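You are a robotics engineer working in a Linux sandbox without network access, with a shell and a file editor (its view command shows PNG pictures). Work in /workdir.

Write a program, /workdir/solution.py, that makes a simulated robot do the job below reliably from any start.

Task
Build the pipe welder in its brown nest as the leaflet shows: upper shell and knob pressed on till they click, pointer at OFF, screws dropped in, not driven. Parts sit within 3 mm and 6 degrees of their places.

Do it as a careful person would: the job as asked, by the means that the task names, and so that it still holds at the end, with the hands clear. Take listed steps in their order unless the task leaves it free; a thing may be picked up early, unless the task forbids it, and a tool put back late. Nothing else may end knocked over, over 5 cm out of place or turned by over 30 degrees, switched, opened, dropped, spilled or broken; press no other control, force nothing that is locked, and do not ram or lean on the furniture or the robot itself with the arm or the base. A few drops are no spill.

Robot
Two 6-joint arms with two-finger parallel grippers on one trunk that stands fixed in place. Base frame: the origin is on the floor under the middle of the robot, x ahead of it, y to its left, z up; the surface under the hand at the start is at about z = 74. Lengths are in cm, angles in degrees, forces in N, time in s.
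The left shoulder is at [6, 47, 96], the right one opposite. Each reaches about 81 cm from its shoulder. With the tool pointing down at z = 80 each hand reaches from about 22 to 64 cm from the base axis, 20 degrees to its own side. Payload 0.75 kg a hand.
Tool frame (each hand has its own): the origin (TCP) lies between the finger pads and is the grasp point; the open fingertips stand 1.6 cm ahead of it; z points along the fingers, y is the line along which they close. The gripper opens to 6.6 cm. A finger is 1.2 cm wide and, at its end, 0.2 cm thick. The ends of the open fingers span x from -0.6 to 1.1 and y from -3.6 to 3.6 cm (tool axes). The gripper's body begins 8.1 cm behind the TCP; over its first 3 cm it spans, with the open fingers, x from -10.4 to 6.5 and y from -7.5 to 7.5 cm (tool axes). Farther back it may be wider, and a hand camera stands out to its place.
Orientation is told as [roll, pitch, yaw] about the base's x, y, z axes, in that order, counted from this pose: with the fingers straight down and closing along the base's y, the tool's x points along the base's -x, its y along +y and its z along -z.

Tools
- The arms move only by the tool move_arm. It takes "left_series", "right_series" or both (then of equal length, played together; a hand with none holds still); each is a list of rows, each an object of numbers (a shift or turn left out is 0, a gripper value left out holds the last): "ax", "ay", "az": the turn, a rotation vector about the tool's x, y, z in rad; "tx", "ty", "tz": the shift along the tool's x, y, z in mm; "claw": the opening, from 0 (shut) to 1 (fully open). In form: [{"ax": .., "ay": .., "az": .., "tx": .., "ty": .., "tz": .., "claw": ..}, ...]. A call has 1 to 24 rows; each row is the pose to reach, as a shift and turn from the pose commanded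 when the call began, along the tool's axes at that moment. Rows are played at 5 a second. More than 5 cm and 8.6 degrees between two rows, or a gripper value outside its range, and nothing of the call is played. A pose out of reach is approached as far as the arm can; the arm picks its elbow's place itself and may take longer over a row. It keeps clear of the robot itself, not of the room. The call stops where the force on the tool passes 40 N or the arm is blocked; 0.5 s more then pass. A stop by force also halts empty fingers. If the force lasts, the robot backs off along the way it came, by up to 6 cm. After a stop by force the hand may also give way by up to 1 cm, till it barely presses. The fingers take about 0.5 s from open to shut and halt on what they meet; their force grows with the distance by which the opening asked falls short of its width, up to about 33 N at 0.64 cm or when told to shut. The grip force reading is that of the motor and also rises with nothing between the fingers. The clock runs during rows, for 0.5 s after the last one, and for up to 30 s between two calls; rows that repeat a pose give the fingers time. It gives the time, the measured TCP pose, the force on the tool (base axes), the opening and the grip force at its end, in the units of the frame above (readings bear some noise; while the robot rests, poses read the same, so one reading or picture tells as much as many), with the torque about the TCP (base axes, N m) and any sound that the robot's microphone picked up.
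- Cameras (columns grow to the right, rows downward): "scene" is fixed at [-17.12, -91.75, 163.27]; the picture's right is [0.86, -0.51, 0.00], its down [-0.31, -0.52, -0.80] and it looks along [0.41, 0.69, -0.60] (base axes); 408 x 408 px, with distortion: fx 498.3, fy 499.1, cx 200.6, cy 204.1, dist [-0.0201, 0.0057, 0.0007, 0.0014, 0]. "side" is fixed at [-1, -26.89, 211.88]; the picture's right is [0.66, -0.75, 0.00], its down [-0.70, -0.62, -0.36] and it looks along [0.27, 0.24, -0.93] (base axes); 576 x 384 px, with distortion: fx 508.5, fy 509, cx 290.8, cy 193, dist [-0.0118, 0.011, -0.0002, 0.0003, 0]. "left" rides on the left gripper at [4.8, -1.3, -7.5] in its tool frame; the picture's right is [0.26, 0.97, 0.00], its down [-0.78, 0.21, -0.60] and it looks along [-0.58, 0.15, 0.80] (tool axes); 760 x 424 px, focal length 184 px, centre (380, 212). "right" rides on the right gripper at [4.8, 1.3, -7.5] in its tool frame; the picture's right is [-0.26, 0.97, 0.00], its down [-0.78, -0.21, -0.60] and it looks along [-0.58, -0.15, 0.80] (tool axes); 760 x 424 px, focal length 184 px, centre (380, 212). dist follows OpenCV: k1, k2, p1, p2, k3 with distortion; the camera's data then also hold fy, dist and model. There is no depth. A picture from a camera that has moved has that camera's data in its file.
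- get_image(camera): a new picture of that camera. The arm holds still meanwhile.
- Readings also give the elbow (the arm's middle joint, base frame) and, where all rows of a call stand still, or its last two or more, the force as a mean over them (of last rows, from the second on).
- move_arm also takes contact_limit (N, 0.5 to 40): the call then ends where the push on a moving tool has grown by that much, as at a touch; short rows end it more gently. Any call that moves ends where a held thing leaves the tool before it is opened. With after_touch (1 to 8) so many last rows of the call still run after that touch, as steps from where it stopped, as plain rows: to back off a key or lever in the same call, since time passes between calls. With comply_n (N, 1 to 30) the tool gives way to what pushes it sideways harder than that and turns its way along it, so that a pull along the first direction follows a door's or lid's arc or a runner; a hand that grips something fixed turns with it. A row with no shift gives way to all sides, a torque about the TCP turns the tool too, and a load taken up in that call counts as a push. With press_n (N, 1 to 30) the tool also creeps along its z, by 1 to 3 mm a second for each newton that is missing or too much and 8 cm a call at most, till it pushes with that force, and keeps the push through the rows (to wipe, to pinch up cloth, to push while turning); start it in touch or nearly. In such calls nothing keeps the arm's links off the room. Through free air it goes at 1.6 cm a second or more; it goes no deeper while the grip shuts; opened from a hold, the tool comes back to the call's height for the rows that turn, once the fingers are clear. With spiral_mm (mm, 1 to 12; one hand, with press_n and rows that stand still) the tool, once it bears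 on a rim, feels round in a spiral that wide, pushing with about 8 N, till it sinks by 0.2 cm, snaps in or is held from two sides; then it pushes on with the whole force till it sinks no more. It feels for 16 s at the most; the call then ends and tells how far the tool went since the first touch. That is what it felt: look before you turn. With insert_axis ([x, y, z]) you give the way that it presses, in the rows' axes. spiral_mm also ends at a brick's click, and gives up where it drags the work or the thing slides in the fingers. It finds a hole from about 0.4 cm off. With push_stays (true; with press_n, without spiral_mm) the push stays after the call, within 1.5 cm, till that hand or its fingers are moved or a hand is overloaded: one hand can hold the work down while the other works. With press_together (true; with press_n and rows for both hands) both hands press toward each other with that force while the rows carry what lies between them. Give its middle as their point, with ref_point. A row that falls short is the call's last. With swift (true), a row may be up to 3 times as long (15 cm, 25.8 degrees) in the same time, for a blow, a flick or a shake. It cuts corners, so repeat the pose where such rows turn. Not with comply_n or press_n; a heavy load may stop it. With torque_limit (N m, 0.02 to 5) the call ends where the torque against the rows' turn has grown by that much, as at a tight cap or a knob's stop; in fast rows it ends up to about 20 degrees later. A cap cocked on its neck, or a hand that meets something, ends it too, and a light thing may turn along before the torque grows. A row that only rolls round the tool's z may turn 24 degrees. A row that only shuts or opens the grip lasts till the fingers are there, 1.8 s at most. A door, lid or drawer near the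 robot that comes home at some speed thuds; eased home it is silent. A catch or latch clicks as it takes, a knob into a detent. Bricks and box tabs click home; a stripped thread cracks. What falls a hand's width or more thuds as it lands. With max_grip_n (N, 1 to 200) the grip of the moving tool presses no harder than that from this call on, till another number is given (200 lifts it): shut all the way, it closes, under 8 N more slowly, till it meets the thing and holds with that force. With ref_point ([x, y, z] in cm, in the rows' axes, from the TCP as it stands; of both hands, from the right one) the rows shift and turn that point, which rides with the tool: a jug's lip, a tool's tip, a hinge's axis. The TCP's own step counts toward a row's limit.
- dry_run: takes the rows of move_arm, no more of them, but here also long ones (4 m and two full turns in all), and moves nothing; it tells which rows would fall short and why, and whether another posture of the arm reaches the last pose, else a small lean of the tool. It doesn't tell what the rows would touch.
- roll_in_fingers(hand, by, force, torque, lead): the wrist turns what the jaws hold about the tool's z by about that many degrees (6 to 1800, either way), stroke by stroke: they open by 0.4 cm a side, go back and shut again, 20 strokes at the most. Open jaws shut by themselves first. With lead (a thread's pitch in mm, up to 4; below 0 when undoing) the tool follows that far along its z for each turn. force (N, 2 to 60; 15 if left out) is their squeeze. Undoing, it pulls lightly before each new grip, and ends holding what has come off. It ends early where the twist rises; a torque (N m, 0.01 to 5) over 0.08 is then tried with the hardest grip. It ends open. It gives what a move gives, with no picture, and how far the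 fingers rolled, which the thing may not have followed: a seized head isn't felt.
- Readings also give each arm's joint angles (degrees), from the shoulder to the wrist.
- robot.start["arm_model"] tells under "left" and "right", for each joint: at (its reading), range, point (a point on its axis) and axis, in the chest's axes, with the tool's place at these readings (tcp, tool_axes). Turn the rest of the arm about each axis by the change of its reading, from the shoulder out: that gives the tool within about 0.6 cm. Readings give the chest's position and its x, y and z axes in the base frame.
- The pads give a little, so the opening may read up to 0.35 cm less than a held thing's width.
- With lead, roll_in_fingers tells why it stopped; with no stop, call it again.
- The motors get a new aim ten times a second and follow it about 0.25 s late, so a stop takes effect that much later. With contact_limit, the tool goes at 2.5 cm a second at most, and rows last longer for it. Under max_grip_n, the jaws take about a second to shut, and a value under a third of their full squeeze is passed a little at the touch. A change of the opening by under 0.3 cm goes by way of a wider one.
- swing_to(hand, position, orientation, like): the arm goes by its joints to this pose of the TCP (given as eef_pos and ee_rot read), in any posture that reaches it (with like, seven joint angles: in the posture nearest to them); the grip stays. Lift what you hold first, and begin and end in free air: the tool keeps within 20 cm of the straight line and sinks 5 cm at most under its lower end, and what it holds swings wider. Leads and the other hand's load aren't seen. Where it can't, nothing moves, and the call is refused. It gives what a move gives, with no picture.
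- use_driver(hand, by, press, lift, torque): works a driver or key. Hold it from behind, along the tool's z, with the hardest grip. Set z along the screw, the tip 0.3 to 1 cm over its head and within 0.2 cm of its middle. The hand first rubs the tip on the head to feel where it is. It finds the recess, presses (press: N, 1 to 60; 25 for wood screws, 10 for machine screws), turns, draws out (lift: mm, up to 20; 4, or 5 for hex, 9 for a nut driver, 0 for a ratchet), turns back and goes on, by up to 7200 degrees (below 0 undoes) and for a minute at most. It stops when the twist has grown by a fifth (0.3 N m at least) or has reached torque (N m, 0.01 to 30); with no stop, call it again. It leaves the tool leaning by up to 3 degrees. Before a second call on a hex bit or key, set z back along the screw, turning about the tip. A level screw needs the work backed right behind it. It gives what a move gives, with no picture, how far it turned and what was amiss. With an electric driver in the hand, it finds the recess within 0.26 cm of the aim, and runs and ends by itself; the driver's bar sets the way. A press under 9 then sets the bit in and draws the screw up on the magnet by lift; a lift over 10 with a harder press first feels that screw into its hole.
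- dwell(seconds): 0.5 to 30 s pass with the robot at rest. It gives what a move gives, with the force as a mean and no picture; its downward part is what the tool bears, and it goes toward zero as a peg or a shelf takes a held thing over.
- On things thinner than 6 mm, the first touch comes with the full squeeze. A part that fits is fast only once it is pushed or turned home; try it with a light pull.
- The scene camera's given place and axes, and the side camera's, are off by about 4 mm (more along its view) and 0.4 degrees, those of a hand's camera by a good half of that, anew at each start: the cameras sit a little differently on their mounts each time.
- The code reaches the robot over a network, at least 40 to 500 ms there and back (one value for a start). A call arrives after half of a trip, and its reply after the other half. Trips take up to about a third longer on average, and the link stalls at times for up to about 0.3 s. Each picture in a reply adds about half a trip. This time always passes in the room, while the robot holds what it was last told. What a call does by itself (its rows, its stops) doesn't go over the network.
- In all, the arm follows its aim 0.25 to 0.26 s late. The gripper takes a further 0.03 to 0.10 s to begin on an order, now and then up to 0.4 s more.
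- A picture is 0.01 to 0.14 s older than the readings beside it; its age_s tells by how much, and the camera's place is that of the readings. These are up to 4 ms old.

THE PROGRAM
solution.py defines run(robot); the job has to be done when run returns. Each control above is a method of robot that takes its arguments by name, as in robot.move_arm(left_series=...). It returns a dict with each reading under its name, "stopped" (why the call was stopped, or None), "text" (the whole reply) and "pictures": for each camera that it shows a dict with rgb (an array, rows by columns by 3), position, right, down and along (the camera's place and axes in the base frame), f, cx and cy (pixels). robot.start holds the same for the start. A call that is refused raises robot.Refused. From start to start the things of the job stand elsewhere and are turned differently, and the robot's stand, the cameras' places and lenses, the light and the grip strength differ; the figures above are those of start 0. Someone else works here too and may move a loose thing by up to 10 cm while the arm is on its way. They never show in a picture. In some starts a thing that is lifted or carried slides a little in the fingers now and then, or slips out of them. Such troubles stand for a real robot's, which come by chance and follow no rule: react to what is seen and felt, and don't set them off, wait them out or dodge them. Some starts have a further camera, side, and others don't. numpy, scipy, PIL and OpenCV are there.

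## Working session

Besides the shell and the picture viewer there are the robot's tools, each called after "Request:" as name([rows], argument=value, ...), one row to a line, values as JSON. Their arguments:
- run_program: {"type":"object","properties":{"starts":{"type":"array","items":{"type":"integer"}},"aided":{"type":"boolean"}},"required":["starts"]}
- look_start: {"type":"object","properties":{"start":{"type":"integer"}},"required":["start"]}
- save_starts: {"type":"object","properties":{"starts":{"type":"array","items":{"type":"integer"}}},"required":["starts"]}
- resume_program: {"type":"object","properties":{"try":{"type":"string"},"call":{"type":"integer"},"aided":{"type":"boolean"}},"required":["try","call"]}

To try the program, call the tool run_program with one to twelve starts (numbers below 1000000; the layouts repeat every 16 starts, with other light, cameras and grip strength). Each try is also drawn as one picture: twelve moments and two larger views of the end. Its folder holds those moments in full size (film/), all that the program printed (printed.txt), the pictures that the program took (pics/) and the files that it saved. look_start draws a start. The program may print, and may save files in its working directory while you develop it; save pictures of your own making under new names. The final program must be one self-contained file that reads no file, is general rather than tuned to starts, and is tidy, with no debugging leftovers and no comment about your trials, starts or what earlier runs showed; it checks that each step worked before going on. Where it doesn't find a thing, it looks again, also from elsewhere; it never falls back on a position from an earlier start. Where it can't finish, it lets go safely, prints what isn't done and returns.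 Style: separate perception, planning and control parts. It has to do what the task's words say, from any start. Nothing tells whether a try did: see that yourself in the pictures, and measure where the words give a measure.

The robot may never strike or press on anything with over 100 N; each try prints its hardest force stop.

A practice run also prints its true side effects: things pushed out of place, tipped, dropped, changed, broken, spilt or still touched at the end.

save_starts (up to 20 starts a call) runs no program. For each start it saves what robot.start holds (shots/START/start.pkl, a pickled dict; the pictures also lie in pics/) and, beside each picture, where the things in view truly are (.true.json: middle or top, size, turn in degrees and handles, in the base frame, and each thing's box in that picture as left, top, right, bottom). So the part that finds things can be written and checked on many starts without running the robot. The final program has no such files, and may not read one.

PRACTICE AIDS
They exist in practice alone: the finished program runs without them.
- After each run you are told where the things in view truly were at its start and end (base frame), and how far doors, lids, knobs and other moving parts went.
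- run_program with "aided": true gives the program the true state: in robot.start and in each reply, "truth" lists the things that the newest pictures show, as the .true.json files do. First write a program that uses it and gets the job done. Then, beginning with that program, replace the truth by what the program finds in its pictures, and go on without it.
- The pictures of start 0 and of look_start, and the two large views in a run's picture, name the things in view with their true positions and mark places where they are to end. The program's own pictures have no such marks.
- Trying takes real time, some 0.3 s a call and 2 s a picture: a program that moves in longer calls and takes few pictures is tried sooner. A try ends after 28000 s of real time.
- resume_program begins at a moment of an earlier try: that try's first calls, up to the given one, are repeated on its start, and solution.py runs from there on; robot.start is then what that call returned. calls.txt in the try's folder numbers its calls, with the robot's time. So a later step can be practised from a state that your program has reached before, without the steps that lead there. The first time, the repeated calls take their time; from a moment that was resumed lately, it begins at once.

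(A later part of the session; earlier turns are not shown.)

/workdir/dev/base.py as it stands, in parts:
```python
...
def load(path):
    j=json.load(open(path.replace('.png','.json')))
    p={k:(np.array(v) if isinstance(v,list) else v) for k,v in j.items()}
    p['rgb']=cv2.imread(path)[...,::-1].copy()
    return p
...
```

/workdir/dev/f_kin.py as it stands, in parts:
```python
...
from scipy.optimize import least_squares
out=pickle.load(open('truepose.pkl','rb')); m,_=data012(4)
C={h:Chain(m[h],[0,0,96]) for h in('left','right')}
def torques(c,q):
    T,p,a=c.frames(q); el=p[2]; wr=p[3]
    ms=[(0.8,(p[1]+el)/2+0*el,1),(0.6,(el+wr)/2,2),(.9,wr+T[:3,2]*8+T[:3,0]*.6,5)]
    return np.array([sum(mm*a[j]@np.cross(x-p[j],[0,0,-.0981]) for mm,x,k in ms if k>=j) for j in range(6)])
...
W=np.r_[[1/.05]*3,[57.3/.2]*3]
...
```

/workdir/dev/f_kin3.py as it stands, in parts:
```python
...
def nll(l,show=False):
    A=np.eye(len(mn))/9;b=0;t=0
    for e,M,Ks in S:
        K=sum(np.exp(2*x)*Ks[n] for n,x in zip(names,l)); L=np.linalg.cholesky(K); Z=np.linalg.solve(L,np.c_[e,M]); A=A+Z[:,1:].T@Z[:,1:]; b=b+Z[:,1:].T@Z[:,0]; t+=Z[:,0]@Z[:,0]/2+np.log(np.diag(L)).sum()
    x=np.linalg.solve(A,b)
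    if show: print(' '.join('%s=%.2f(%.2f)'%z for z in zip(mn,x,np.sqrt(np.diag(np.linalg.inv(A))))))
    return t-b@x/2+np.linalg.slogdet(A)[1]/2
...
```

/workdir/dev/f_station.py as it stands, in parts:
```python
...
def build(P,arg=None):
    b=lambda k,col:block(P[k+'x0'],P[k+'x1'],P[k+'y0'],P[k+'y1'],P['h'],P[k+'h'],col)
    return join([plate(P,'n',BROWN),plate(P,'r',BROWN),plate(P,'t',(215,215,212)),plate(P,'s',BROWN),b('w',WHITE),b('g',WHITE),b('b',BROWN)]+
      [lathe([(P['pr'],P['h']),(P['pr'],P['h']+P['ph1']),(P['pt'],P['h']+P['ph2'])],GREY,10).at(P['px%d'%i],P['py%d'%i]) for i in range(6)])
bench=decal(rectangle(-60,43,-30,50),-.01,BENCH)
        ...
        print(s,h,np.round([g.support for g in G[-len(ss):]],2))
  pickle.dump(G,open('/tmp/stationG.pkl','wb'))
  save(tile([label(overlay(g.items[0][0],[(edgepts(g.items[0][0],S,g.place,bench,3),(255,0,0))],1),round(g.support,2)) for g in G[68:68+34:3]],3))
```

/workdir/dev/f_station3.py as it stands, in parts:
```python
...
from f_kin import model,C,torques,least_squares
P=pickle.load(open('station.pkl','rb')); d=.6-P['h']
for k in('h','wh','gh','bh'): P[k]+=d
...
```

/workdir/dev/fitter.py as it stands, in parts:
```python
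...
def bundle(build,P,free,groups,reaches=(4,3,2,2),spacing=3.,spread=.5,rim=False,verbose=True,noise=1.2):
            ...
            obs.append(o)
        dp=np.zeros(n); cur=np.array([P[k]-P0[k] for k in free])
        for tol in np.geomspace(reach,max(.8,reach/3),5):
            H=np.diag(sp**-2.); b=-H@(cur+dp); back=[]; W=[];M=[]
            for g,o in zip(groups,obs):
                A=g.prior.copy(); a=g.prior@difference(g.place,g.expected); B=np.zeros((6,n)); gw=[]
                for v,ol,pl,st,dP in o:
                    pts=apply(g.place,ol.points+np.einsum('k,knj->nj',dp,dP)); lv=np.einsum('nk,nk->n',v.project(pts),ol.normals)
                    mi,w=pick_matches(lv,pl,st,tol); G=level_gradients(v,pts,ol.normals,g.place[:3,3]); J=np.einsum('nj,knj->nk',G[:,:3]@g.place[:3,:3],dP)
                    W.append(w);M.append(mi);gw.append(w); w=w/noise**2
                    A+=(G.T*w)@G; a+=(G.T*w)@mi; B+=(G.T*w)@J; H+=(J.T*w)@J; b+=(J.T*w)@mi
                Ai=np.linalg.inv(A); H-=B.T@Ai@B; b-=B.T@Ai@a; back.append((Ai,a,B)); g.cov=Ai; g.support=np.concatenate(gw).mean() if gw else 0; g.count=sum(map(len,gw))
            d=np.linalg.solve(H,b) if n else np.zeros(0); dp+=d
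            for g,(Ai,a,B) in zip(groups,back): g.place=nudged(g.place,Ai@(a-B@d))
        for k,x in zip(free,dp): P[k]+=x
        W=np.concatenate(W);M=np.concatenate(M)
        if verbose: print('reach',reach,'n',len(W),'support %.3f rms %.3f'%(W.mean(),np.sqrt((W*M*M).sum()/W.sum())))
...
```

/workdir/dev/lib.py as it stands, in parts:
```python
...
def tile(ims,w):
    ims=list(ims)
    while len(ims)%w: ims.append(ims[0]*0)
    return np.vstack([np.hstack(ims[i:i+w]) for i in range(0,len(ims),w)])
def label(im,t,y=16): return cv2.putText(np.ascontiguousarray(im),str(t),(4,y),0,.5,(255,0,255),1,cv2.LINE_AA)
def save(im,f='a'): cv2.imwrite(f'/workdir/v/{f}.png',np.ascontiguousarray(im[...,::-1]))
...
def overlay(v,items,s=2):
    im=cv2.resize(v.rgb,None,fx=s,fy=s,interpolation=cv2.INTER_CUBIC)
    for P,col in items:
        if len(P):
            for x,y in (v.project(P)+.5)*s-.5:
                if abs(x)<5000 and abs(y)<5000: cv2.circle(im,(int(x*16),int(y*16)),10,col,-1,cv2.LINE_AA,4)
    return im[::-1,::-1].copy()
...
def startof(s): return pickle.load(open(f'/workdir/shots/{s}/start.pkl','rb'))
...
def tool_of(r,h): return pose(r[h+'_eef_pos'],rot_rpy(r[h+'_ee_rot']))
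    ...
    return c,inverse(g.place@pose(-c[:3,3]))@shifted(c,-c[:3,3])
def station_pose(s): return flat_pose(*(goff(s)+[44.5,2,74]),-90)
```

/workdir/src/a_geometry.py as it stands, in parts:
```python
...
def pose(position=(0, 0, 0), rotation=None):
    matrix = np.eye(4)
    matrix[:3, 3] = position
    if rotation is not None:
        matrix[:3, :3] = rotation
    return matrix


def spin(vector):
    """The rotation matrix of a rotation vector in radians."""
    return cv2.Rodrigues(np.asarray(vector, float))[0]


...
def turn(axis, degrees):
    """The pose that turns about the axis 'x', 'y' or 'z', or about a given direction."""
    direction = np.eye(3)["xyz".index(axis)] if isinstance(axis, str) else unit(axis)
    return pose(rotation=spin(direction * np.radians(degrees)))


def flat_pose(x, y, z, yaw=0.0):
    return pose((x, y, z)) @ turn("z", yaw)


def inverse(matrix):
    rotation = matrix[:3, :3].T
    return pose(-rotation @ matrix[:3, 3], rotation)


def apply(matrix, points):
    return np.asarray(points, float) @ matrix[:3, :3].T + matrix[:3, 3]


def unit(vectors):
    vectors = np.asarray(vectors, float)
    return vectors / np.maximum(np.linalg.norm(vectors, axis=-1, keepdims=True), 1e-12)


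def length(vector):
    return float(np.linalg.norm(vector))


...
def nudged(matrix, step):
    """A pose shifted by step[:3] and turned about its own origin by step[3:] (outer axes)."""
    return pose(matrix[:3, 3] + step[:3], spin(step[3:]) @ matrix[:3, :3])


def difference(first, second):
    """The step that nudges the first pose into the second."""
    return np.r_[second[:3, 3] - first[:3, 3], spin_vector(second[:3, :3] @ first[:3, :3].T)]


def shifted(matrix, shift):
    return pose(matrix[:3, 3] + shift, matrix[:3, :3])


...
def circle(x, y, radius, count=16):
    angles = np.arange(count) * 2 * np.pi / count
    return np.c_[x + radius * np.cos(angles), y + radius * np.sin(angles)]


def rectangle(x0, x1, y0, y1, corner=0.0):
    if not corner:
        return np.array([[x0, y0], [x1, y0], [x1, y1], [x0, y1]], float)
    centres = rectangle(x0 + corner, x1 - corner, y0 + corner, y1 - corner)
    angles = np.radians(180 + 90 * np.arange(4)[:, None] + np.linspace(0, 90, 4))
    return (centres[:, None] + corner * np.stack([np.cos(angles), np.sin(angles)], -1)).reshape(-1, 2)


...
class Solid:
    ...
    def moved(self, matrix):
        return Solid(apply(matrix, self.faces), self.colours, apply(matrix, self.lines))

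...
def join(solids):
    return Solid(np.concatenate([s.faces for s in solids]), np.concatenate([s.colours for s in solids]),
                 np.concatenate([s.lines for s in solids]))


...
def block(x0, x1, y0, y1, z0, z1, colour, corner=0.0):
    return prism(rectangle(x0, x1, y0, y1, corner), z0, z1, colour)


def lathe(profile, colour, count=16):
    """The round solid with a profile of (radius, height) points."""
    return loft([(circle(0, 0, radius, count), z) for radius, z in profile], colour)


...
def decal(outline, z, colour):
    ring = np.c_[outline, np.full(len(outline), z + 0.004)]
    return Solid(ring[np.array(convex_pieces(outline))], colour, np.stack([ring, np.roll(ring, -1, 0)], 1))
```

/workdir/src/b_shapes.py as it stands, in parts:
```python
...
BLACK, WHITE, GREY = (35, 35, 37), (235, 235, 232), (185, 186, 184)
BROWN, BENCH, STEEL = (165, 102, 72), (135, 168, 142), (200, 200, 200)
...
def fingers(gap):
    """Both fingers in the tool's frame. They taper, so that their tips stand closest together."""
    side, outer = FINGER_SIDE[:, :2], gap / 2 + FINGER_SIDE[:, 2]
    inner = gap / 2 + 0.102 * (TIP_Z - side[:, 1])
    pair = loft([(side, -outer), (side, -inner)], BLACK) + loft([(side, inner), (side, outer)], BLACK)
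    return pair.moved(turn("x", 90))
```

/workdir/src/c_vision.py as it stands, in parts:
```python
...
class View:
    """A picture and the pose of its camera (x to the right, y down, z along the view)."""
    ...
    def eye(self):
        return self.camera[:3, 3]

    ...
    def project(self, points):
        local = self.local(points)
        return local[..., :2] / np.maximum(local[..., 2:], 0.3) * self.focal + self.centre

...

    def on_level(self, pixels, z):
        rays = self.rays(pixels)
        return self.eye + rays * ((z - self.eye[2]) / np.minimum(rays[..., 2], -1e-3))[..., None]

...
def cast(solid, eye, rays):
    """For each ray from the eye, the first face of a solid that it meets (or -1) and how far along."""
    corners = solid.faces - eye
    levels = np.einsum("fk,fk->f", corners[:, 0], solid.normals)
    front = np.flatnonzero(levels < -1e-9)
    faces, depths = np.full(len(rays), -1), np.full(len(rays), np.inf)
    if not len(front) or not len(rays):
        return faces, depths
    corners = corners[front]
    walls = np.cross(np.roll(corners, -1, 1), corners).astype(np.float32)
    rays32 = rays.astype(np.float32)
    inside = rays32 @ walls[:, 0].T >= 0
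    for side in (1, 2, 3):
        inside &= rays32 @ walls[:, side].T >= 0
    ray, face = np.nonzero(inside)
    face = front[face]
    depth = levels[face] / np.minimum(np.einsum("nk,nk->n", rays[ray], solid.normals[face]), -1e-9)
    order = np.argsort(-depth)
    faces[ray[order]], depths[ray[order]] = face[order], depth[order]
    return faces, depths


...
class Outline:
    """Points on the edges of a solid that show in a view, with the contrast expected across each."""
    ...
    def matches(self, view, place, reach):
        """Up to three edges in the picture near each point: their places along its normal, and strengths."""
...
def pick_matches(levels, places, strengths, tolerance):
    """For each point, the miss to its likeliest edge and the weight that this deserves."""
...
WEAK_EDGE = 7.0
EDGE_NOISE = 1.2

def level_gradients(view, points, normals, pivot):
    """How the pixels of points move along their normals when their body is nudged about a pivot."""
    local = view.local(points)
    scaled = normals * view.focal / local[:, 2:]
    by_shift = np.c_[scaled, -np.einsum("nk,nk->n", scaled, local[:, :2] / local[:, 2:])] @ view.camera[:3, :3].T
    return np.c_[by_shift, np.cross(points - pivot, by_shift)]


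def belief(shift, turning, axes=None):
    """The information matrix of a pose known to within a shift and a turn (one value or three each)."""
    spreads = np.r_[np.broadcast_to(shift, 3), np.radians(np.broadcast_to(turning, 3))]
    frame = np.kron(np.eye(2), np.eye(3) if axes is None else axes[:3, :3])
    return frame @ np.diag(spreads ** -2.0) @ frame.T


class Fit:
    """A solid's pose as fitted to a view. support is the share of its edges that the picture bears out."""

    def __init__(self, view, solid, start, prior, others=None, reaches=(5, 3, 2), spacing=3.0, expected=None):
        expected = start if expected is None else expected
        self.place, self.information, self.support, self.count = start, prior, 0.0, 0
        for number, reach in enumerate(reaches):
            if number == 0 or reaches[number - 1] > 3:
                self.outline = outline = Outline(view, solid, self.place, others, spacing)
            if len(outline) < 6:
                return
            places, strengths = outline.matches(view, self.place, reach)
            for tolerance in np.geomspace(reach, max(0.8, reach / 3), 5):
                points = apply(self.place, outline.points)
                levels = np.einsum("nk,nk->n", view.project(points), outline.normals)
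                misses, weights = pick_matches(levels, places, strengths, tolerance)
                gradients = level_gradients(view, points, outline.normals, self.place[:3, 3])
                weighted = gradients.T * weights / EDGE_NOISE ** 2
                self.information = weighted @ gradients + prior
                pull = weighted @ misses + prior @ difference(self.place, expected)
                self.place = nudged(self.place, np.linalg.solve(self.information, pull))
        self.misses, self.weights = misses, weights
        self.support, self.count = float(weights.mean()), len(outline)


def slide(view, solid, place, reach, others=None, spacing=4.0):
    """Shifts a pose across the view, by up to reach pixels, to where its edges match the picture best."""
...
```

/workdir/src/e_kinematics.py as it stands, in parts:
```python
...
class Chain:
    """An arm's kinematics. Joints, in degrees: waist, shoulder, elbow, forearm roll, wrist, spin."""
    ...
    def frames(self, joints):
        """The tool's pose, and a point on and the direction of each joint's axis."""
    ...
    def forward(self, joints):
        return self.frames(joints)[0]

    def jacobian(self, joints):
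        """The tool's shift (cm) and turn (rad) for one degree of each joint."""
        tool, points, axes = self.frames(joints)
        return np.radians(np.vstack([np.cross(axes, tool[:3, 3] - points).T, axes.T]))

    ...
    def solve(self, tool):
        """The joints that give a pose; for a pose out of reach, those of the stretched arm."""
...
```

```bash
cd /workdir/dev; cat > f_joint.py <<'E'
from f_station import *
from f_kin import C,torques
P=pickle.load(open('station.pkl','rb')); G=pickle.load(open('/tmp/stationG.pkl','rb')); out=pickle.load(open('truepose.pkl','rb'))
free=[k for k in P if k not in sys.argv[1].split(',')]; n=len(free); P0=dict(P)
keys=sorted({o[:2] for o in out}); common='f1 f2 f4 g1 g2 g4 tx tz try ry sx sy sz lu lf'.split(); nc=len(common); N=n+nc+9*len(keys)
csd={k:1. for k in common}; csd.update({k:1e-4 for k in sys.argv[2].split(',')})
sd=np.r_[[.5]*n,[csd[k] for k in common],[1,1.5,1.5,2.5,2.5,3,.5,.5,.5]*len(keys)]
def kin(c,q,x,y):
    X=dict(zip(common,x)); tau=torques(c,q); u=(q-[0,35,75,0,60,0])/57.3; dq=y[:6].copy()
    for j in(1,2,4): dq[j]+=X['f%d'%j]*tau[j]+X['g%d'%j]*u[j]
    T,p,a=c.frames(q+dq); T=shifted(T,X['lu']*unit(p[2]-p[1])+X['lf']*a[3])@pose([X['tx'],0,X['tz']])@turn('y',X['try'])
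    return nudged(T,np.r_[y[6:]+[X['sx'],X['sy'],X['sz']],0,np.radians(X['ry']),0])
x=np.zeros(N); V=[]
for g,o in zip(G,out):
    if o[4]>.42: V.append(dict(v=g.items[0][0],key=keys.index(o[:2]),c=C[o[1]],q=C[o[1]].solve(o[2]),T=o[3],cam=o[11],S=station_pose(o[0])))
for it,reach in enumerate((3,3,3,2,2,2)):
    S=build(P); dL=np.array([(build({**P,k:P[k]+1e-3}).lines-S.lines)/1e-3 for k in free]); H=np.diag(sd**-2.); b=-H@x; back=[]; W=[]
    for u in V:
        v=u['v']; v.camera=u['T']@u['cam']; ol=Outline(v,S,u['S'],bench.moved(u['S']),4.); pl,st=ol.matches(v,u['S'],reach); v._smooth=None
        pts=apply(u['S'],ol.points); mi,w=pick_matches(np.einsum('nk,nk->n',v.project(pts),ol.normals),pl,st,1.); W.append(w); w=w/9
        Gm=level_gradients(v,pts,ol.normals,u['T'][:3,3]); dP=dL[:,ol.line,0]*(1-ol.share)[:,None]+dL[:,ol.line,1]*ol.share[:,None]; J=np.einsum('nj,knj->nk',Gm[:,:3]@u['S'][:3,:3],dP); Gm=-Gm
        idx=np.r_[n:n+nc,n+nc+9*u['key']:n+nc+9*u['key']+9]; z=x[idx]; K=kin(u['c'],u['q'],z[:nc],z[nc:])
        B=np.array([difference(K,kin(u['c'],u['q'],*np.split(z+e*1e-3,[nc])))/1e-3 for e in np.eye(len(z))]).T; e=difference(K,u['T']); Q=belief(.04,.06)
        A=(Gm.T*w)@Gm+Q; a=(Gm.T*w)@mi-Q@e; X=np.c_[(Gm.T*w)@J,-Q@B]; al=np.r_[:n,idx]; Hh=np.zeros((len(al),len(al))); Hh[:n,:n]=(J.T*w)@J; Hh[n:,n:]=B.T@Q@B
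        Ai=np.linalg.inv(A); H[np.ix_(al,al)]+=Hh-X.T@Ai@X; b[al]+=np.r_[(J.T*w)@mi,B.T@Q@e]-X.T@Ai@a; back.append((Ai,a,X,al)); u['e']=e
    d=np.linalg.solve(H,b); x+=d
    for u,(Ai,a,X,al) in zip(V,back): u['T']=nudged(u['T'],Ai@(a-X@d[al]))
    for i,k in enumerate(free): P[k]=P0[k]+x[i]
    print(it,'support %.4f'%np.concatenate(W).mean(),np.std([u['e'] for u in V],0)*[1,1,1,57,57,57])
e=np.sqrt(np.diag(np.linalg.inv(H)))
print(' '.join('%s=%.2f'%(k,P[k]) for k in P)); print(' '.join('%s=%.2f(%.2f)'%z for z in zip(common,x[n:],e[n:])))
Y=x[n+nc:].reshape(-1,9); print(Y.round(2) if len(sys.argv)>3 else (Y.mean(0),Y.std(0)))
pickle.dump((P,[(keys[u['key']],u['q'],u['T']) for u in V]),open('joint.pkl','wb'))
E
time python f_joint.py h none; python f_joint.py h g1,g2,g4,ry,try,lu,lf,tx,tz v
```

```text
0 support 0.6219 [0.265 0.472 0.278 2.01  1.983 3.487]
1 support 0.5760 [0.032 0.031 0.032 0.086 0.064 0.043]
2 support 0.5714 [0.022 0.02  0.019 0.017 0.015 0.019]
3 support 0.5732 [0.02  0.017 0.017 0.014 0.014 0.016]
4 support 0.5733 [0.019 0.016 0.016 0.013 0.014 0.015]
5 support 0.5737 [0.019 0.015 0.016 0.013 0.013 0.015]
nx0=-17.50 nx1=17.51 ny0=-7.53 ny1=7.52 h=0.60 sc=0.75 sr=0.38 pr=0.38 pt=0.23 ph1=0.96 ph2=1.24 wx0=-4.49 wx1=-0.98 wy0=0.75 wy1=4.78 wh=0.84 gx0=-12.49 gx1=-10.50 gy0=1.54 gy1=3.94 gh=1.83 rx0=-10.49 rx1=10.50 ry0=11.62 ry1=15.01 bx0=-8.33 bx1=8.32 by0=12.59 by1=14.02 bh=1.74 tx0=20.95 tx1=39.72 ty0=0.51 ty1=17.30 sx0=-39.70 sx1=-20.95 sy0=0.43 sy1=7.31 px0=3.43 py0=5.93 px1=9.80 py1=4.91 px2=11.00 py2=0.46 px3=5.99 py3=-3.25 px4=0.78 py4=-3.25 px5=3.52 py5=-5.97
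f1=-0.03(0.03) f2=-0.08(0.05) f4=0.28(0.18) g1=-0.07(0.15) g2=-0.19(0.08) g4=0.21(0.09) tx=-0.01(0.01) tz=-0.16(0.04) try=-0.10(0.02) ry=-0.67(0.04) sx=0.14(0.18) sy=-0.02(0.17) sz=-0.65(0.15) lu=0.01(0.07) lf=-0.04(0.07)
(array([ 0.189, -0.198,  0.512, -0.453, -0.103, -0.581,  0.002, -0.   , -0.01 ]), array([0.698, 0.265, 0.39 , 2.276, 1.618, 3.212, 0.592, 0.204, 0.207]))
0 support 0.6219 [0.265 0.472 0.278 2.01  1.983 3.487]
1 support 0.5616 [0.036 0.036 0.03  0.093 0.064 0.044]
2 support 0.5565 [0.025 0.023 0.016 0.019 0.017 0.02 ]
3 support 0.5580 [0.023 0.02  0.014 0.016 0.015 0.016]
4 support 0.5592 [0.021 0.018 0.014 0.015 0.015 0.015]
5 support 0.5596 [0.021 0.017 0.014 0.015 0.014 0.015]
nx0=-17.60 nx1=17.61 ny0=-7.59 ny1=7.54 h=0.60 sc=0.75 sr=0.38 pr=0.38 pt=0.23 ph1=1.00 ph2=1.27 wx0=-4.51 wx1=-0.99 wy0=0.74 wy1=4.79 wh=0.84 gx0=-12.56 gx1=-10.56 gy0=1.55 gy1=3.95 gh=1.83 rx0=-10.57 rx1=10.57 ry0=11.63 ry1=15.03 bx0=-8.38 bx1=8.37 by0=12.63 by1=14.06 bh=1.72 tx0=21.06 tx1=39.93 ty0=0.49 ty1=17.32 sx0=-39.87 sx1=-21.06 sy0=0.42 sy1=7.32 px0=3.45 py0=5.94 px1=9.86 py1=4.92 px2=11.06 py2=0.46 px3=6.01 py3=-3.27 px4=0.78 py4=-3.27 px5=3.53 py5=-6.01
f1=0.04(0.01) f2=-0.06(0.03) f4=0.16(0.04) g1=0.00(0.00) g2=0.00(0.00) g4=0.00(0.00) tx=-0.00(0.00) tz=-0.00(0.00) try=-0.00(0.00) ry=-0.00(0.00) sx=0.05(0.17) sy=0.00(0.17) sz=-0.40(0.13) lu=-0.00(0.00) lf=0.00(0.00)
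[[ 0.46 -0.94  0.28 -1.54  1.55  4.24  0.52  0.15 -0.23]
 [-0.86 -1.25  0.82  2.67  0.18  1.26  0.39 -0.21 -0.21]
 [ 0.26 -0.28  0.52 -0.42 -2.51 -2.76 -0.65  0.22  0.34]
 [ 1.29 -0.26  0.13 -4.03  0.14  2.74  0.18  0.16  0.16]
 [-0.05 -0.57  0.17  0.27 -2.6  -0.08 -0.98  0.11 -0.01]
 [ 1.03 -0.54  0.06 -2.71 -2.99  6.27 -0.99 -0.03 -0.04]
 [ 0.25 -0.82  0.49 -0.93  1.92 -2.11  0.79  0.22 -0.03]
 [ 0.92 -0.42  0.55 -2.74 -0.38 -6.72  0.21  0.11  0.25]
 [-0.96 -0.68  0.09  3.55 -0.29  2.33 -0.22 -0.28 -0.23]
 [ 0.53 -0.55  0.65 -0.73  2.4   0.42  1.2  -0.35  0.47]
 [ 0.34 -0.69 -0.22 -1.42 -0.72 -2.54 -0.49  0.2  -0.22]
 [ 0.69 -0.38 -0.3  -1.91  0.12 -3.01 -0.01  0.01 -0.13]
 [-0.01 -0.59 -0.16  0.2  -0.88  0.05 -0.41  0.05 -0.24]
 [ 0.33 -0.56  0.16 -0.93  2.06 -2.56  0.72  0.01 -0.05]
 [ 0.62 -1.    1.21 -1.56 -1.7  -3.19 -0.06  0.1   0.17]
 [-1.41 -1.14  0.56  4.83 -1.06 -2.97 -0.19 -0.48 -0.09]]
real	0m37.055s
user	0m30.861s
sys	0m4.627s
```

```bash
cd /workdir/dev; sed -i "s/ lu lf'.split()/ lu lf by bx rx'.split()/; s/^    return nudged(T,np.r_\[y\[6:\]+\[X\['sx'\],X\['sy'\],X\['sz'\]\],0,np.radians(X\['ry'\]),0\])/    T=pose(c.shoulder)@turn('y',X['by'])@turn('x',X['bx']*np.sign(c.shoulder[1]))@pose(-c.shoulder)@T\n    return nudged(T,np.r_[y[6:]+[X['sx'],X['sy'],X['sz']],np.radians(X['rx']*np.sign(c.shoulder[1])),np.radians(X['ry']),0])/" f_joint.py; python f_joint.py h,nx0,nx1 lu,lf,g1,g2,g4,try | tail -4; python f_joint.py h,nx0,nx1 lu,lf,g1,g2,g4,try,tx,ry,rx,bx,f1,f2,f4 v | tail -19
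```

```text
5 support 0.5778 [0.016 0.013 0.012 0.012 0.011 0.013]
nx0=-17.50 nx1=17.50 ny0=-7.55 ny1=7.53 h=0.60 sc=0.75 sr=0.39 pr=0.38 pt=0.23 ph1=0.96 ph2=1.24 wx0=-4.50 wx1=-0.99 wy0=0.72 wy1=4.76 wh=0.87 gx0=-12.49 gx1=-10.50 gy0=1.51 gy1=3.92 gh=1.84 rx0=-10.47 rx1=10.46 ry0=11.66 ry1=15.08 bx0=-8.29 bx1=8.27 by0=12.64 by1=14.08 bh=1.75 tx0=20.97 tx1=39.85 ty0=0.49 ty1=17.41 sx0=-39.82 sx1=-20.98 sy0=0.41 sy1=7.33 px0=3.41 py0=5.92 px1=9.78 py1=4.91 px2=10.99 py2=0.44 px3=5.97 py3=-3.28 px4=0.77 py4=-3.28 px5=3.51 py5=-6.00
f1=0.01(0.01) f2=-0.02(0.03) f4=-0.19(0.08) g1=0.00(0.00) g2=-0.00(0.00) g4=0.00(0.00) tx=-0.03(0.01) tz=-0.13(0.03) try=-0.00(0.00) ry=-0.25(0.06) sx=-0.15(0.17) sy=-0.02(0.12) sz=-0.95(0.14) lu=-0.00(0.00) lf=-0.00(0.00) by=-0.77(0.08) bx=0.05(0.07) rx=-0.01(0.05)
(array([ 0.196, -0.347,  0.105, -0.434, -0.111, -0.588, -0.002, -0.   , -0.015]), array([0.705, 0.274, 0.414, 2.269, 1.604, 3.208, 0.608, 0.183, 0.242]))
5 support 0.5743 [0.018 0.014 0.012 0.013 0.012 0.013]
nx0=-17.50 nx1=17.50 ny0=-7.56 ny1=7.54 h=0.60 sc=0.75 sr=0.39 pr=0.38 pt=0.23 ph1=0.96 ph2=1.24 wx0=-4.50 wx1=-0.99 wy0=0.72 wy1=4.76 wh=0.87 gx0=-12.49 gx1=-10.50 gy0=1.51 gy1=3.92 gh=1.85 rx0=-10.47 rx1=10.47 ry0=11.67 ry1=15.09 bx0=-8.28 bx1=8.27 by0=12.65 by1=14.09 bh=1.74 tx0=20.99 tx1=39.88 ty0=0.49 ty1=17.41 sx0=-39.84 sx1=-20.99 sy0=0.41 sy1=7.33 px0=3.41 py0=5.92 px1=9.78 py1=4.91 px2=10.99 py2=0.44 px3=5.97 py3=-3.29 px4=0.77 py4=-3.29 px5=3.51 py5=-6.01
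f1=0.00(0.00) f2=-0.00(0.00) f4=0.00(0.00) g1=0.00(0.00) g2=-0.00(0.00) g4=-0.00(0.00) tx=-0.00(0.00) tz=-0.05(0.02) try=-0.00(0.00) ry=-0.00(0.00) sx=-0.22(0.17) sy=-0.01(0.12) sz=-0.82(0.13) lu=-0.00(0.00) lf=0.00(0.00) by=-0.98(0.03) bx=-0.00(0.00) rx=-0.00(0.00)
[[ 0.52 -0.13 -0.12 -1.62  1.56  4.28  0.48  0.04 -0.21]
 [-0.9  -0.67  0.58  2.86  0.12  1.16  0.39 -0.13 -0.33]
 [ 0.23  0.39  0.45 -0.55 -2.68 -2.8  -0.56  0.1   0.48]
 [ 1.19  0.3  -0.23 -3.81  0.19  2.55  0.16  0.27  0.01]
 [-0.03  0.23 -0.22  0.18 -2.57 -0.08 -1.   -0.01  0.01]
 [ 1.    0.19 -0.36 -2.54 -3.01  6.18 -1.02  0.02 -0.14]
 [ 0.26 -0.11  0.23 -1.09  1.9  -2.08  0.84  0.13  0.07]
 [ 0.92  0.15  0.29 -2.56 -0.46 -6.76  0.2   0.17  0.18]
 [-0.95  0.07 -0.27  3.4  -0.3   2.35 -0.21 -0.36 -0.14]
 [ 0.53  0.24  0.45 -0.63  2.23  0.39  1.22 -0.24  0.59]
 [ 0.4   0.18 -0.79 -1.52 -0.58 -2.52 -0.55  0.12 -0.21]
 [ 0.64  0.22 -0.57 -1.75  0.03 -3.08 -0.04  0.1  -0.27]
 [-0.02  0.18 -0.51  0.08 -0.88  0.05 -0.4  -0.03 -0.21]
 [ 0.22  0.12 -0.07 -0.73  1.94 -2.74  0.72  0.13 -0.1 ]
 [ 0.62 -0.26  0.7  -1.7  -1.48 -3.17 -0.07  0.08  0.17]
 [-1.45 -0.47  0.21  5.01 -1.04 -3.03 -0.21 -0.39 -0.11]]
```

```bash
cd /workdir
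cat >> src/b_shapes.py <<'E'


BENCH_Z = 74.0
PLATE = 0.6
NEST = (-17.5, 17.5, -7.54, 7.54)
RACK = (-10.47, 10.47, 11.67, 15.09)
TRAY = (20.99, 39.87, 0.49, 17.41)
REST = (-39.85, -20.99, 0.41, 7.33)
PINS = [(3.41, 5.92), (9.78, 4.91), (10.99, 0.44), (5.97, -3.29), (0.77, -3.29), (3.51, -6.0)]


def plate(bounds, colour, screw_colour):
    x0, x1, y0, y1 = bounds
    heads = [decal(circle(x, y, 0.39, 10), PLATE, screw_colour)
             for x in (x0 + 0.75, x1 - 0.75) for y in (y0 + 0.75, y1 - 0.75)]
    return join([block(*bounds, 0, PLATE, colour)] + heads)


def station_shape():
    """The fixed plates. Their frame lies on the bench under the nest: x along it, y toward the rack."""
    pin = lathe([(0.38, PLATE), (0.38, 1.56), (0.23, 1.84)], GREY, 10)
    return join([plate(NEST, BROWN, STEEL), plate(RACK, BROWN, STEEL), plate(REST, BROWN, STEEL),
                 plate(TRAY, (215, 215, 212), (130, 130, 130)),
                 block(-4.5, -0.99, 0.72, 4.76, PLATE, 0.85, WHITE),
                 block(-12.49, -10.5, 1.51, 3.92, PLATE, 1.85, WHITE),
                 block(-8.28, 8.28, 12.65, 14.09, PLATE, 1.75, BROWN)] + [pin.at(x, y) for x, y in PINS])


STATION = station_shape()
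BENCH_TOP = decal(rectangle(-70, 43, -30, 50), -0.01, BENCH)
E
cat >> src/e_kinematics.py <<'E'


class Calibration:
    """Where a hand truly is for a reading of its motors, as learned from its pictures.

    The unknowns are six joint offsets, a shift and two tilts of the shoulder, and a shift of the fingers.
    """

    USUAL = np.array([0, 0, 0, 0, 0, 0, -0.2, 0, -0.8, 0, -1.0, 0, 0, 0])
    SPREAD = np.array([1.5, 0.4, 0.5, 2.5, 2.0, 3.5, 1.0, 1.0, 0.3, 0.15, 0.15, 0.06, 0.06, 0.08])
    SCATTER = np.linalg.inv(belief(0.03, 0.04))

    def __init__(self, chain):
        self.chain = chain
        self.state, self.covariance = self.USUAL.copy(), np.diag(self.SPREAD ** 2)
        self.sightings = []

    def base(self):
        tilt = spin(np.radians(np.r_[self.state[9:11], 0]))
        return pose(self.chain.shoulder + self.state[6:9], tilt) @ pose(-self.chain.shoulder)

    def tool(self, joints):
        return self.base() @ self.chain.forward(joints + self.state[:6]) @ pose(self.state[11:])

    def joints(self, tool):
        return self.chain.solve(inverse(self.base()) @ tool @ pose(-self.state[11:])) - self.state[:6]

    def effects(self, joints):
        """The tool's pose, and how each unknown nudges it."""
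        tool = self.tool(joints)
        tilts = np.radians(np.c_[np.cross(np.eye(3)[:2], tool[:3, 3] - self.chain.shoulder), np.eye(3)[:2]]).T
        return tool, np.hstack([self.chain.jacobian(joints + self.state[:6]), np.eye(6)[:, :3], tilts,
                                np.eye(6)[:, :3] @ tool[:3, :3]])

    def doubt(self, joints):
        """The covariance of the tool's pose."""
        effects = self.effects(joints)[1]
        return effects @ self.covariance @ effects.T + self.SCATTER

    def learn(self, joints, tool, information):
        """Takes in a pose that a picture showed, and solves anew; sightings that disagree count less."""
        weight = np.linalg.inv(np.linalg.inv(information + 1e-6 * np.eye(6)) + self.SCATTER)
        self.sightings = self.sightings[:20] + self.sightings[20:][-19:] + [(joints, tool, weight)]
        for attempt in range(3 if len(self.sightings) < 6 else 1):
            total = np.diag(self.SPREAD ** -2.0)
            pull = total @ (self.USUAL - self.state)
            for joints, seen, weight in self.sightings:
                expected, effects = self.effects(joints)
                miss = difference(expected, seen)
                trust = 1 if len(self.sightings) < 6 and attempt == 0 else 1 / (1 + miss @ weight @ miss / 40)
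                total = total + trust * effects.T @ weight @ effects
                pull = pull + trust * effects.T @ weight @ miss
            self.covariance = np.linalg.inv(total)
            self.state = self.state + self.covariance @ pull
E
python - <<'E'
s=open('/workdir/src/c_vision.py').read()
s=s.replace('''class Fit:''','''def carried(information, lever):
    """The information about a nudge, restated for a pivot that lies a lever away from the old one."""
    carry = np.eye(6)
    carry[:3, 3:] = -np.cross(np.eye(3), lever).T * -1
    return carry.T @ information @ carry


class Fit:''')
open('/workdir/src/c_vision.py','w').write(s)
E
cd dev; python - <<'E'
from lib import *
t=np.array([1.,2,3]); print(np.array([[0,-t[2],t[1]],[t[2],0,-t[0]],[-t[1],t[0],0]])); print(np.cross(np.eye(3),t))
for f in('010_start3','011_start4','011_start9'):
    m,T,sh=pickle.load(open(f'/workdir/runs/{f}/scan.pkl','rb')); print(f,len(sh),[ (s[0][:9]+s[1][0]) for s in sh])
E
```

```text
[[ 0. -3.  2.]
 [ 3.  0. -1.]
 [-2.  1.  0.]]
[[ 0. -3.  2.]
 [ 3.  0. -1.]
 [-2.  1.  0.]]
010_start3 113 ['lower shel', 'lower shel', 'lower shel', 'lower shel', 'lower shel', 'lower shel', 'lower shel', 'lower shel', 'lower shel', 'lower shel', 'lower shel', 'lower shel', 'lower shel', 'lower shel', 'lower shel', 'lower shel', 'lower shel', 'heater unl', 'heater unl', 'heater unl', 'heater unl', 'heater unl', 'heater unl', 'heater unl', 'heater unl', 'heater unl', 'heater unl', 'heater unl', 'heater unl', 'heater unl', 'nest2l', 'nest2l', 'nest2l', 'nest2l', 'nest2l', 'nest2l', 'nest2l', 'nest2l', 'nest2l', 'nest2l', 'nest2l', 'nest2l', 'nestr', 'nestr', 'nestr', 'nestr', 'nestr', 'nestr', 'nestr', 'nestr', 'nestr', 'nestr', 'nestr', 'nestr', 'upper sher', 'upper sher', 'upper sher', 'upper sher',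 'upper sher', 'upper sher', 'upper sher', 'upper sher', 'red indicr', 'red indicr', 'red indicr', 'red indicr', 'red indicr', 'mica shier', 'mica shier', 'lamp keepr', 'lamp keepr', 'lamp keepr', 'lamp keepr', 'lamp keepr', 'lamp keepr', 'lamp keepr', 'lamp keepr', 'lamp keepr', 'lamp keepr', 'lamp keepr', 'shaft busl', 'shaft busl', 'shaft busl', 'shaft busl', 'shaft busl', 'shaft busl', 'dial therr', 'dial therr', 'dial therr', 'dial therr', 'dial therr', 'dial therr', 'dial therr', 'dial therr', 'terminal r', 'blue capar', 'blue capar', 'blue capar', 'blue capar', 'blue capar', 'blue capar', 'blue capar', 'blue capar', 'blue capar', 'blue capar', 'blue capar', 'mains inlr', 'pointer kr', 'pointer kr', 'pointer kr', 'pointer kr', 'pointer kr', 'pointer kr']
011_start4 110 ['lower shel', 'lower shel', 'lower shel', 'lower shel', 'lower shel', 'lower shel', 'lower shel', 'lower shel', 'lower shel', 'lower shel', 'lower shel', 'lower shel', 'lower shel', 'lower shel', 'heater unl', 'heater unl', 'heater unl', 'heater unl', 'heater unl', 'heater unl', 'heater unl', 'heater unl', 'heater unl', 'heater unl', 'nest2l', 'nest2l', 'nest2l', 'nest2l', 'nest2l', 'nest2l', 'nest2l', 'nest2l', 'nestr', 'nestr', 'nestr', 'nestr', 'nestr', 'nestr', 'nestr', 'nestr', 'nestr', 'nestr', 'nestr', 'nestr', 'nestr', 'nestr', 'rackr', 'rackr', 'rackr', 'rackr', 'rackr', 'rackr', 'rackr', 'upper sher', 'upper sher', 'upper sher', 'upper sher', 'upper sher', 'upper sher', 'upper sher', 'upper sher', 'red indicr', 'red indicr', 'red indicr', 'red indicr', 'red indicr', 'mica shier', 'mica shier', 'mica shier', 'mica shier', 'mica shier', 'lamp keepr', 'lamp keepr', 'lamp keepr', 'lamp keepr', 'lamp keepr', 'lamp keepr', 'shaft busr', 'shaft busr', 'shaft busr', 'shaft busr', 'dial therr', 'dial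 therr', 'dial therr', 'dial therr', 'dial therr', 'dial therr', 'terminal r', 'terminal r', 'terminal r', 'terminal r', 'terminal r', 'terminal r', 'terminal r', 'terminal r', 'terminal r', 'blue capar', 'blue capar', 'blue capar', 'mains inlr', 'mains inlr', 'mains inlr', 'mains inlr', 'mains inlr', 'mains inlr', 'mains inlr', 'pointer kr', 'pointer kr', 'pointer kr', 'pointer kr']
011_start9 112 ['lower shel', 'lower shel', 'lower shel', 'lower shel', 'lower shel', 'lower shel', 'lower shel', 'lower shel', 'lower shel', 'lower shel', 'lower shel', 'lower shel', 'heater unl', 'heater unl', 'heater unl', 'heater unl', 'heater unl', 'heater unl', 'heater unl', 'heater unl', 'heater unl', 'heater unl', 'nest2r', 'nest2r', 'nest2r', 'nest2r', 'nest2r', 'nest2r', 'nest2r', 'nest2r', 'nest2r', 'nest2r', 'nest2r', 'nest2r', 'nest2r', 'nest2r', 'nestr', 'nestr', 'nestr', 'nestr', 'nestr', 'nestr', 'nestr', 'nestr', 'rackr', 'rackr', 'rackr', 'rackr', 'rackr', 'upper sher', 'upper sher', 'upper sher', 'upper sher', 'upper sher', 'upper sher', 'upper sher', 'upper sher', 'upper sher', 'upper sher', 'upper sher', 'upper sher', 'upper sher', 'red indicr', 'red indicr', 'red indicr', 'red indicr', 'red indicr', 'red indicr', 'red indicr', 'mica shier', 'mica shier', 'mica shier', 'mica shier', 'lamp keepr', 'shaft busr', 'shaft busr', 'shaft busr', 'shaft busr', 'dial therr', 'dial therr', 'dial therr', 'dial therr', 'dial therr', 'dial therr', 'dial therr', 'dial therr', 'terminal r', 'terminal r', 'terminal r', 'blue capar', 'blue capar', 'blue capar', 'blue capar', 'blue capar', 'blue capar', 'rocker swr', 'rocker swr', 'rocker swr', 'rocker swr', 'rocker swr', 'rocker swr', 'mains inlr', 'mains inlr', 'mains inlr', 'mains inlr', 'mains inlr', 'mains inlr', 'pointer kr', 'pointer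 kr', 'pointer kr', 'pointer kr', 'pointer kr']
```

```bash
cd /workdir; python - <<'E'
s=open('/workdir/src/c_vision.py').read()
s=s.replace("-np.cross(np.eye(3), lever).T * -1","np.cross(np.eye(3), lever)")
s=s.replace("EDGE_NOISE = 1.2","EDGE_NOISE = 2.5")
s=s.replace('''    def on_level(''','''    def cover(self, solid, margin):
        """Hides the pixels that a solid takes up, and a margin of pixels round them."""
        mask = np.zeros_like(self.hidden)
        for face in np.clip(self.project(solid.faces), -4000, 4000):
            cv2.fillConvexPoly(mask, np.rint(face * 8).astype(np.int32), 1, cv2.LINE_8, 3)
        self.hidden = self.hidden | cv2.dilate(mask, np.ones((2 * margin + 1, 2 * margin + 1), np.uint8))

    def on_level(''')
open('/workdir/src/c_vision.py','w').write(s)
E
cat > src/f_eye.py <<'E'


class HandCamera:
    """A hand's camera: it finds its own place on the hand from the fingers, and the hand's from landmarks."""

    RAIL_ROW = 362

    def __init__(self, picture, read_pose, calibration):
        self.calibration = calibration
        self.told_mount = inverse(read_pose) @ View(picture).camera
        self.mount = self.told_mount
        self.mount_belief = belief([0.2, 0.2, 0.45], 0.15, self.mount)
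        self.mount_views = 0

    def learn_mount(self, picture, gap):
        """Corrects the camera's place on the hand by the outline of the fingers."""
        view = View(picture, pose(rotation=self.mount[:3, :3]))
        view.hidden[335:] = 1
        shape = fingers(gap).at(*-self.mount[:3, 3])
        depths, reaches = ((0,), (3, 2)) if self.mount_views else ((-0.6, -0.3, 0, 0.3, 0.6), (20, 12, 7, 4, 2))
        fit = max((Fit(view, shape, pose(depth * self.mount[:3, 2]), self.mount_belief, None, reaches, 6.0, pose())
                   for depth in depths), key=lambda found: found.support)
        if fit.support > 0.3:
            self.mount = inverse(fit.place @ pose(-self.mount[:3, 3])) @ view.camera
            self.mount_belief = fit.information
            self.mount_views += 1
        return fit.support

    def view(self, picture, gap):
        """A view that stands where the calibration expects it, with the fingers masked."""
        joints = self.calibration.chain.solve(View(picture).camera @ inverse(self.told_mount))
        tool = self.calibration.tool(joints)
        view = View(picture, tool @ self.mount)
        view.joints, view.tool = joints, tool
        view.hidden[self.RAIL_ROW:] = 1
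        view.cover(fingers(gap).moved(tool), 2)
        return view

    def locate(self, view, landmarks, place, ground):
        """Moves a view to where the landmarks show it to be, and lets the calibration learn from that."""
        doubt = self.calibration.doubt(view.joints)
        prior = carried(np.linalg.inv(doubt), place[:3, 3] - view.tool[:3, 3])
        blur = view.focal[0] * (np.sqrt(np.trace(doubt[3:, 3:])) + np.sqrt(np.trace(doubt[:3, :3])) / 18)
        starts, reaches, spacing = [place], (3, 2), 4.0
        if blur > 3:
            reaches, spacing = (8, 5, 3, 2), 5.0
        if blur > 8:
            rolls = [view.tool @ turn("z", angle) @ inverse(view.tool) for angle in (-8, -4, 0, 4, 8)]
            starts, reaches = [slide(view, landmarks, roll @ place, 26, ground, 6.0)[0] for roll in rolls], (14,) + reaches
        fit = max((Fit(view, landmarks, start, prior, ground, reaches, spacing, place) for start in starts),
                  key=lambda found: found.support)
        if fit.support > 0.4 and fit.count > (250 if blur > 8 else 60):
            correction = place @ inverse(fit.place)
            view.tool, view.camera = correction @ view.tool, correction @ view.camera
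            self.calibration.learn(view.joints, view.tool,
                                   carried(fit.information - prior, view.tool[:3, 3] - place[:3, 3]))
        return fit
E
sed -i 's/goff(s)+\[44.5,2,74\]/goff(s)+[44.33,2,74]/' dev/lib.py
cat > dev/scanposes.py <<'E'
from lib import *
for f in('010_start3','011_start4','011_start9'):
    m,T,sh=pickle.load(open(f'/workdir/runs/{f}/scan.pkl','rb')); s=int(f.split('start')[1]); S=station_pose(s); gr=BENCH_TOP.moved(S); res=[]
    for h in('left','right'):
        ss=[x for x in sh if x[1]==h]; cal=Calibration(Chain(m[h],[0,0,96])); st=startof(s); eye=HandCamera(st['pictures'][h],tool_of(st,h),cal)
        print(f,h,'mount',[round(eye.learn_mount(x[2],x[3][h+'_finger_gap']),2) for x in ss[::6]],(eye.mount-eye.told_mount)[:3,3])
        ss.sort(key=lambda x:not x[0].startswith('nest')); sup=[]; t=time.time()
        for x in ss:
            v=eye.view(x[2],x[3][h+'_finger_gap']); t0=v.tool; fit=eye.locate(v,STATION,S,gr); sup.append('%.2f/%.2f'%(fit.support,length(v.tool[:3,3]-t0[:3,3])))
        print(' '.join(sup[:30]),'\n',cal.state.round(2),(time.time()-t)/len(ss))
        for x in ss:
            v=eye.view(x[2],x[3][h+'_finger_gap']); res.append((x[0],h,v))
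    pickle.dump((T,res),open(f'/tmp/views{s}.pkl','wb'))
E
cd dev; time python scanposes.py
```

```text
010_start3 left mount [0.43, 0.43, 0.44, 0.47, 0.47, 0.46, 0.48, 0.46] [-0.081  0.129  0.288]
0.47/0.32 0.51/0.07 0.44/0.08 0.59/0.05 0.57/0.04 0.36/0.00 0.54/0.03 0.50/0.03 0.35/0.00 0.61/0.03 0.49/0.04 0.40/0.03 0.22/0.00 0.27/0.00 0.43/0.05 0.37/0.00 0.39/0.00 0.22/0.00 0.48/0.01 0.46/0.02 0.36/0.00 0.37/0.00 0.37/0.00 0.14/0.00 0.11/0.00 0.21/0.00 0.15/0.00 0.21/0.00 0.02/0.00 0.52/0.06 
 [ 0.93 -0.12 -0.32 -3.01  0.91 -2.27 -0.15  0.18 -0.91 -0.11 -0.89  0.04  0.05 -0.03] 0.01710684100786845
010_start3 right mount [0.44, 0.43, 0.46, 0.35, 0.45, 0.43, 0.47, 0.49, 0.37, 0.49, 0.5] [ 0.28  -0.154 -0.039]
0.39/0.00 0.45/0.62 0.34/0.00 0.36/0.00 0.34/0.00 0.41/0.14 0.26/0.00 0.52/0.07 0.38/0.00 0.48/0.05 0.31/0.00 0.47/0.01 0.29/0.00 0.35/0.00 0.14/0.00 0.02/0.00 0.12/0.00 0.03/0.00 0.07/0.00 0.00/0.00 0.08/0.00 0.03/0.00 0.17/0.00 0.15/0.00 0.12/0.00 0.05/0.00 0.10/0.00 0.42/0.09 0.41/0.07 0.31/0.00 
 [-0.11  0.04  0.07  0.09 -1.83 -3.12 -0.98  0.06 -0.76  0.16 -1.02 -0.01 -0.07  0.04] 0.015232515335083009
011_start4 left mount [0.45, 0.42, 0.48, 0.49, 0.45, 0.48] [ 0.282 -0.187  0.154]
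0.47/0.00 0.46/0.00 0.40/0.00 0.35/0.00 0.61/0.71 0.46/0.07 0.54/0.07 0.55/0.03 0.26/0.00 0.82/0.00 0.39/0.00 0.49/0.18 0.29/0.00 0.37/0.00 0.30/0.00 0.41/0.05 0.34/0.00 0.24/0.00 0.27/0.00 0.48/0.03 0.29/0.00 0.39/0.00 0.29/0.00 0.14/0.00 0.28/0.00 0.37/0.00 0.18/0.00 0.42/0.12 0.16/0.00 0.26/0.00 
 [-0.21  0.35 -0.26  0.   -2.64 -0.12 -1.24  0.16 -0.65  0.08 -1.01 -0.03  0.07 -0.07] 0.03467780351638794
011_start4 right mount [0.47, 0.45, 0.48, 0.45, 0.45, 0.45, 0.46, 0.36, 0.43, 0.45, 0.48, 0.44, 0.42] [ 0.232 -0.156 -0.509]
0.46/0.79 0.24/0.00 0.17/0.00 0.15/0.00 0.17/0.00 0.13/0.00 0.29/0.00 0.12/0.00 0.28/0.00 0.17/0.00 0.22/0.00 0.12/0.00 0.12/0.00 0.14/0.00 0.34/0.00 0.13/0.00 0.24/0.00 0.15/0.00 0.25/0.00 0.09/0.00 0.17/0.00 0.21/0.00 0.18/0.00 0.24/0.00 0.24/0.00 0.22/0.00 0.18/0.00 0.06/0.00 0.21/0.00 0.31/0.00 
 [ 1.08 -0.12 -0.77 -0.15  0.61  5.24  0.47 -0.33 -0.91  0.12 -0.96  0.05  0.06  0.03] 0.020625991699023124
011_start9 left mount [0.37, 0.44, 0.44, 0.44] [ 0.148 -0.12  -0.271]
0.41/0.23 0.35/0.00 0.48/0.25 0.35/0.00 0.37/0.00 0.41/0.18 0.41/0.09 0.35/0.00 0.31/0.00 0.34/0.00 0.48/0.11 0.60/0.00 0.28/0.00 0.26/0.00 0.28/0.00 0.35/0.00 0.40/0.00 0.42/0.24 0.27/0.00 0.53/0.07 0.29/0.00 0.21/0.00 
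 [-0.24  0.16  0.06 -0.1  -0.01 -1.49 -0.09 -0.08 -0.48  0.08 -1.01  0.03 -0.02 -0.08] 0.022339246489784935
011_start9 right mount [0.42, 0.42, 0.46, 0.46, 0.42, 0.39, 0.35, 0.46, 0.47, 0.45, 0.45, 0.35, 0.4, 0.41, 0.46] [-0.213 -0.08  -0.113]
0.52/0.57 0.61/0.06 0.62/0.04 0.46/0.03 0.47/0.04 0.30/0.00 0.42/0.03 0.41/0.03 0.49/0.04 0.53/0.02 0.56/0.03 0.41/0.01 0.39/0.00 0.41/0.09 0.39/0.00 0.39/0.00 0.57/0.06 0.56/0.06 0.52/0.03 0.46/0.02 0.48/0.03 0.35/0.00 0.47/0.03 0.06/0.00 0.06/0.00 0.06/0.00 0.07/0.00 0.45/0.03 0.00/0.00 0.48/0.02 
 [-0.91 -0.05  0.3   2.72  0.57  4.69  0.02 -0.22 -0.54  0.11 -0.94 -0.03  0.02  0.02] 0.014553401205274794
real	0m8.790s
user	0m8.247s
sys	0m0.373s
```

```bash
cd /workdir/dev; cat >> lib.py <<'E'
def views(s,name=None):
    T,res=pickle.load(open(f'/tmp/views{s}.pkl','rb')); return [v for n,h,v in res if name is None or n.startswith(name)]
def showfit(v,fit,s=1):
    p=apply(fit.place,fit.outline.points); return label(overlay(v,[(p[fit.weights<.4],(255,0,0)),(p[fit.weights>=.4],(0,0,255))],s),'%.2f %d'%(fit.support,fit.count))
E
cat > t1.py <<'E'
from lib import *
ims=[]
for s,idx in((3,(5,8,14,15,18,20)),):
  S=station_pose(s); V=views(s,'nest')
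  for i in idx: ims.append(showfit(V[i],Fit(V[i],STATION,S,belief(.1,.2),BENCH_TOP.moved(S),(3,2),4.),1.4))
save(tile(ims,2))
E
python t1.py
```

```text
(no output)
```

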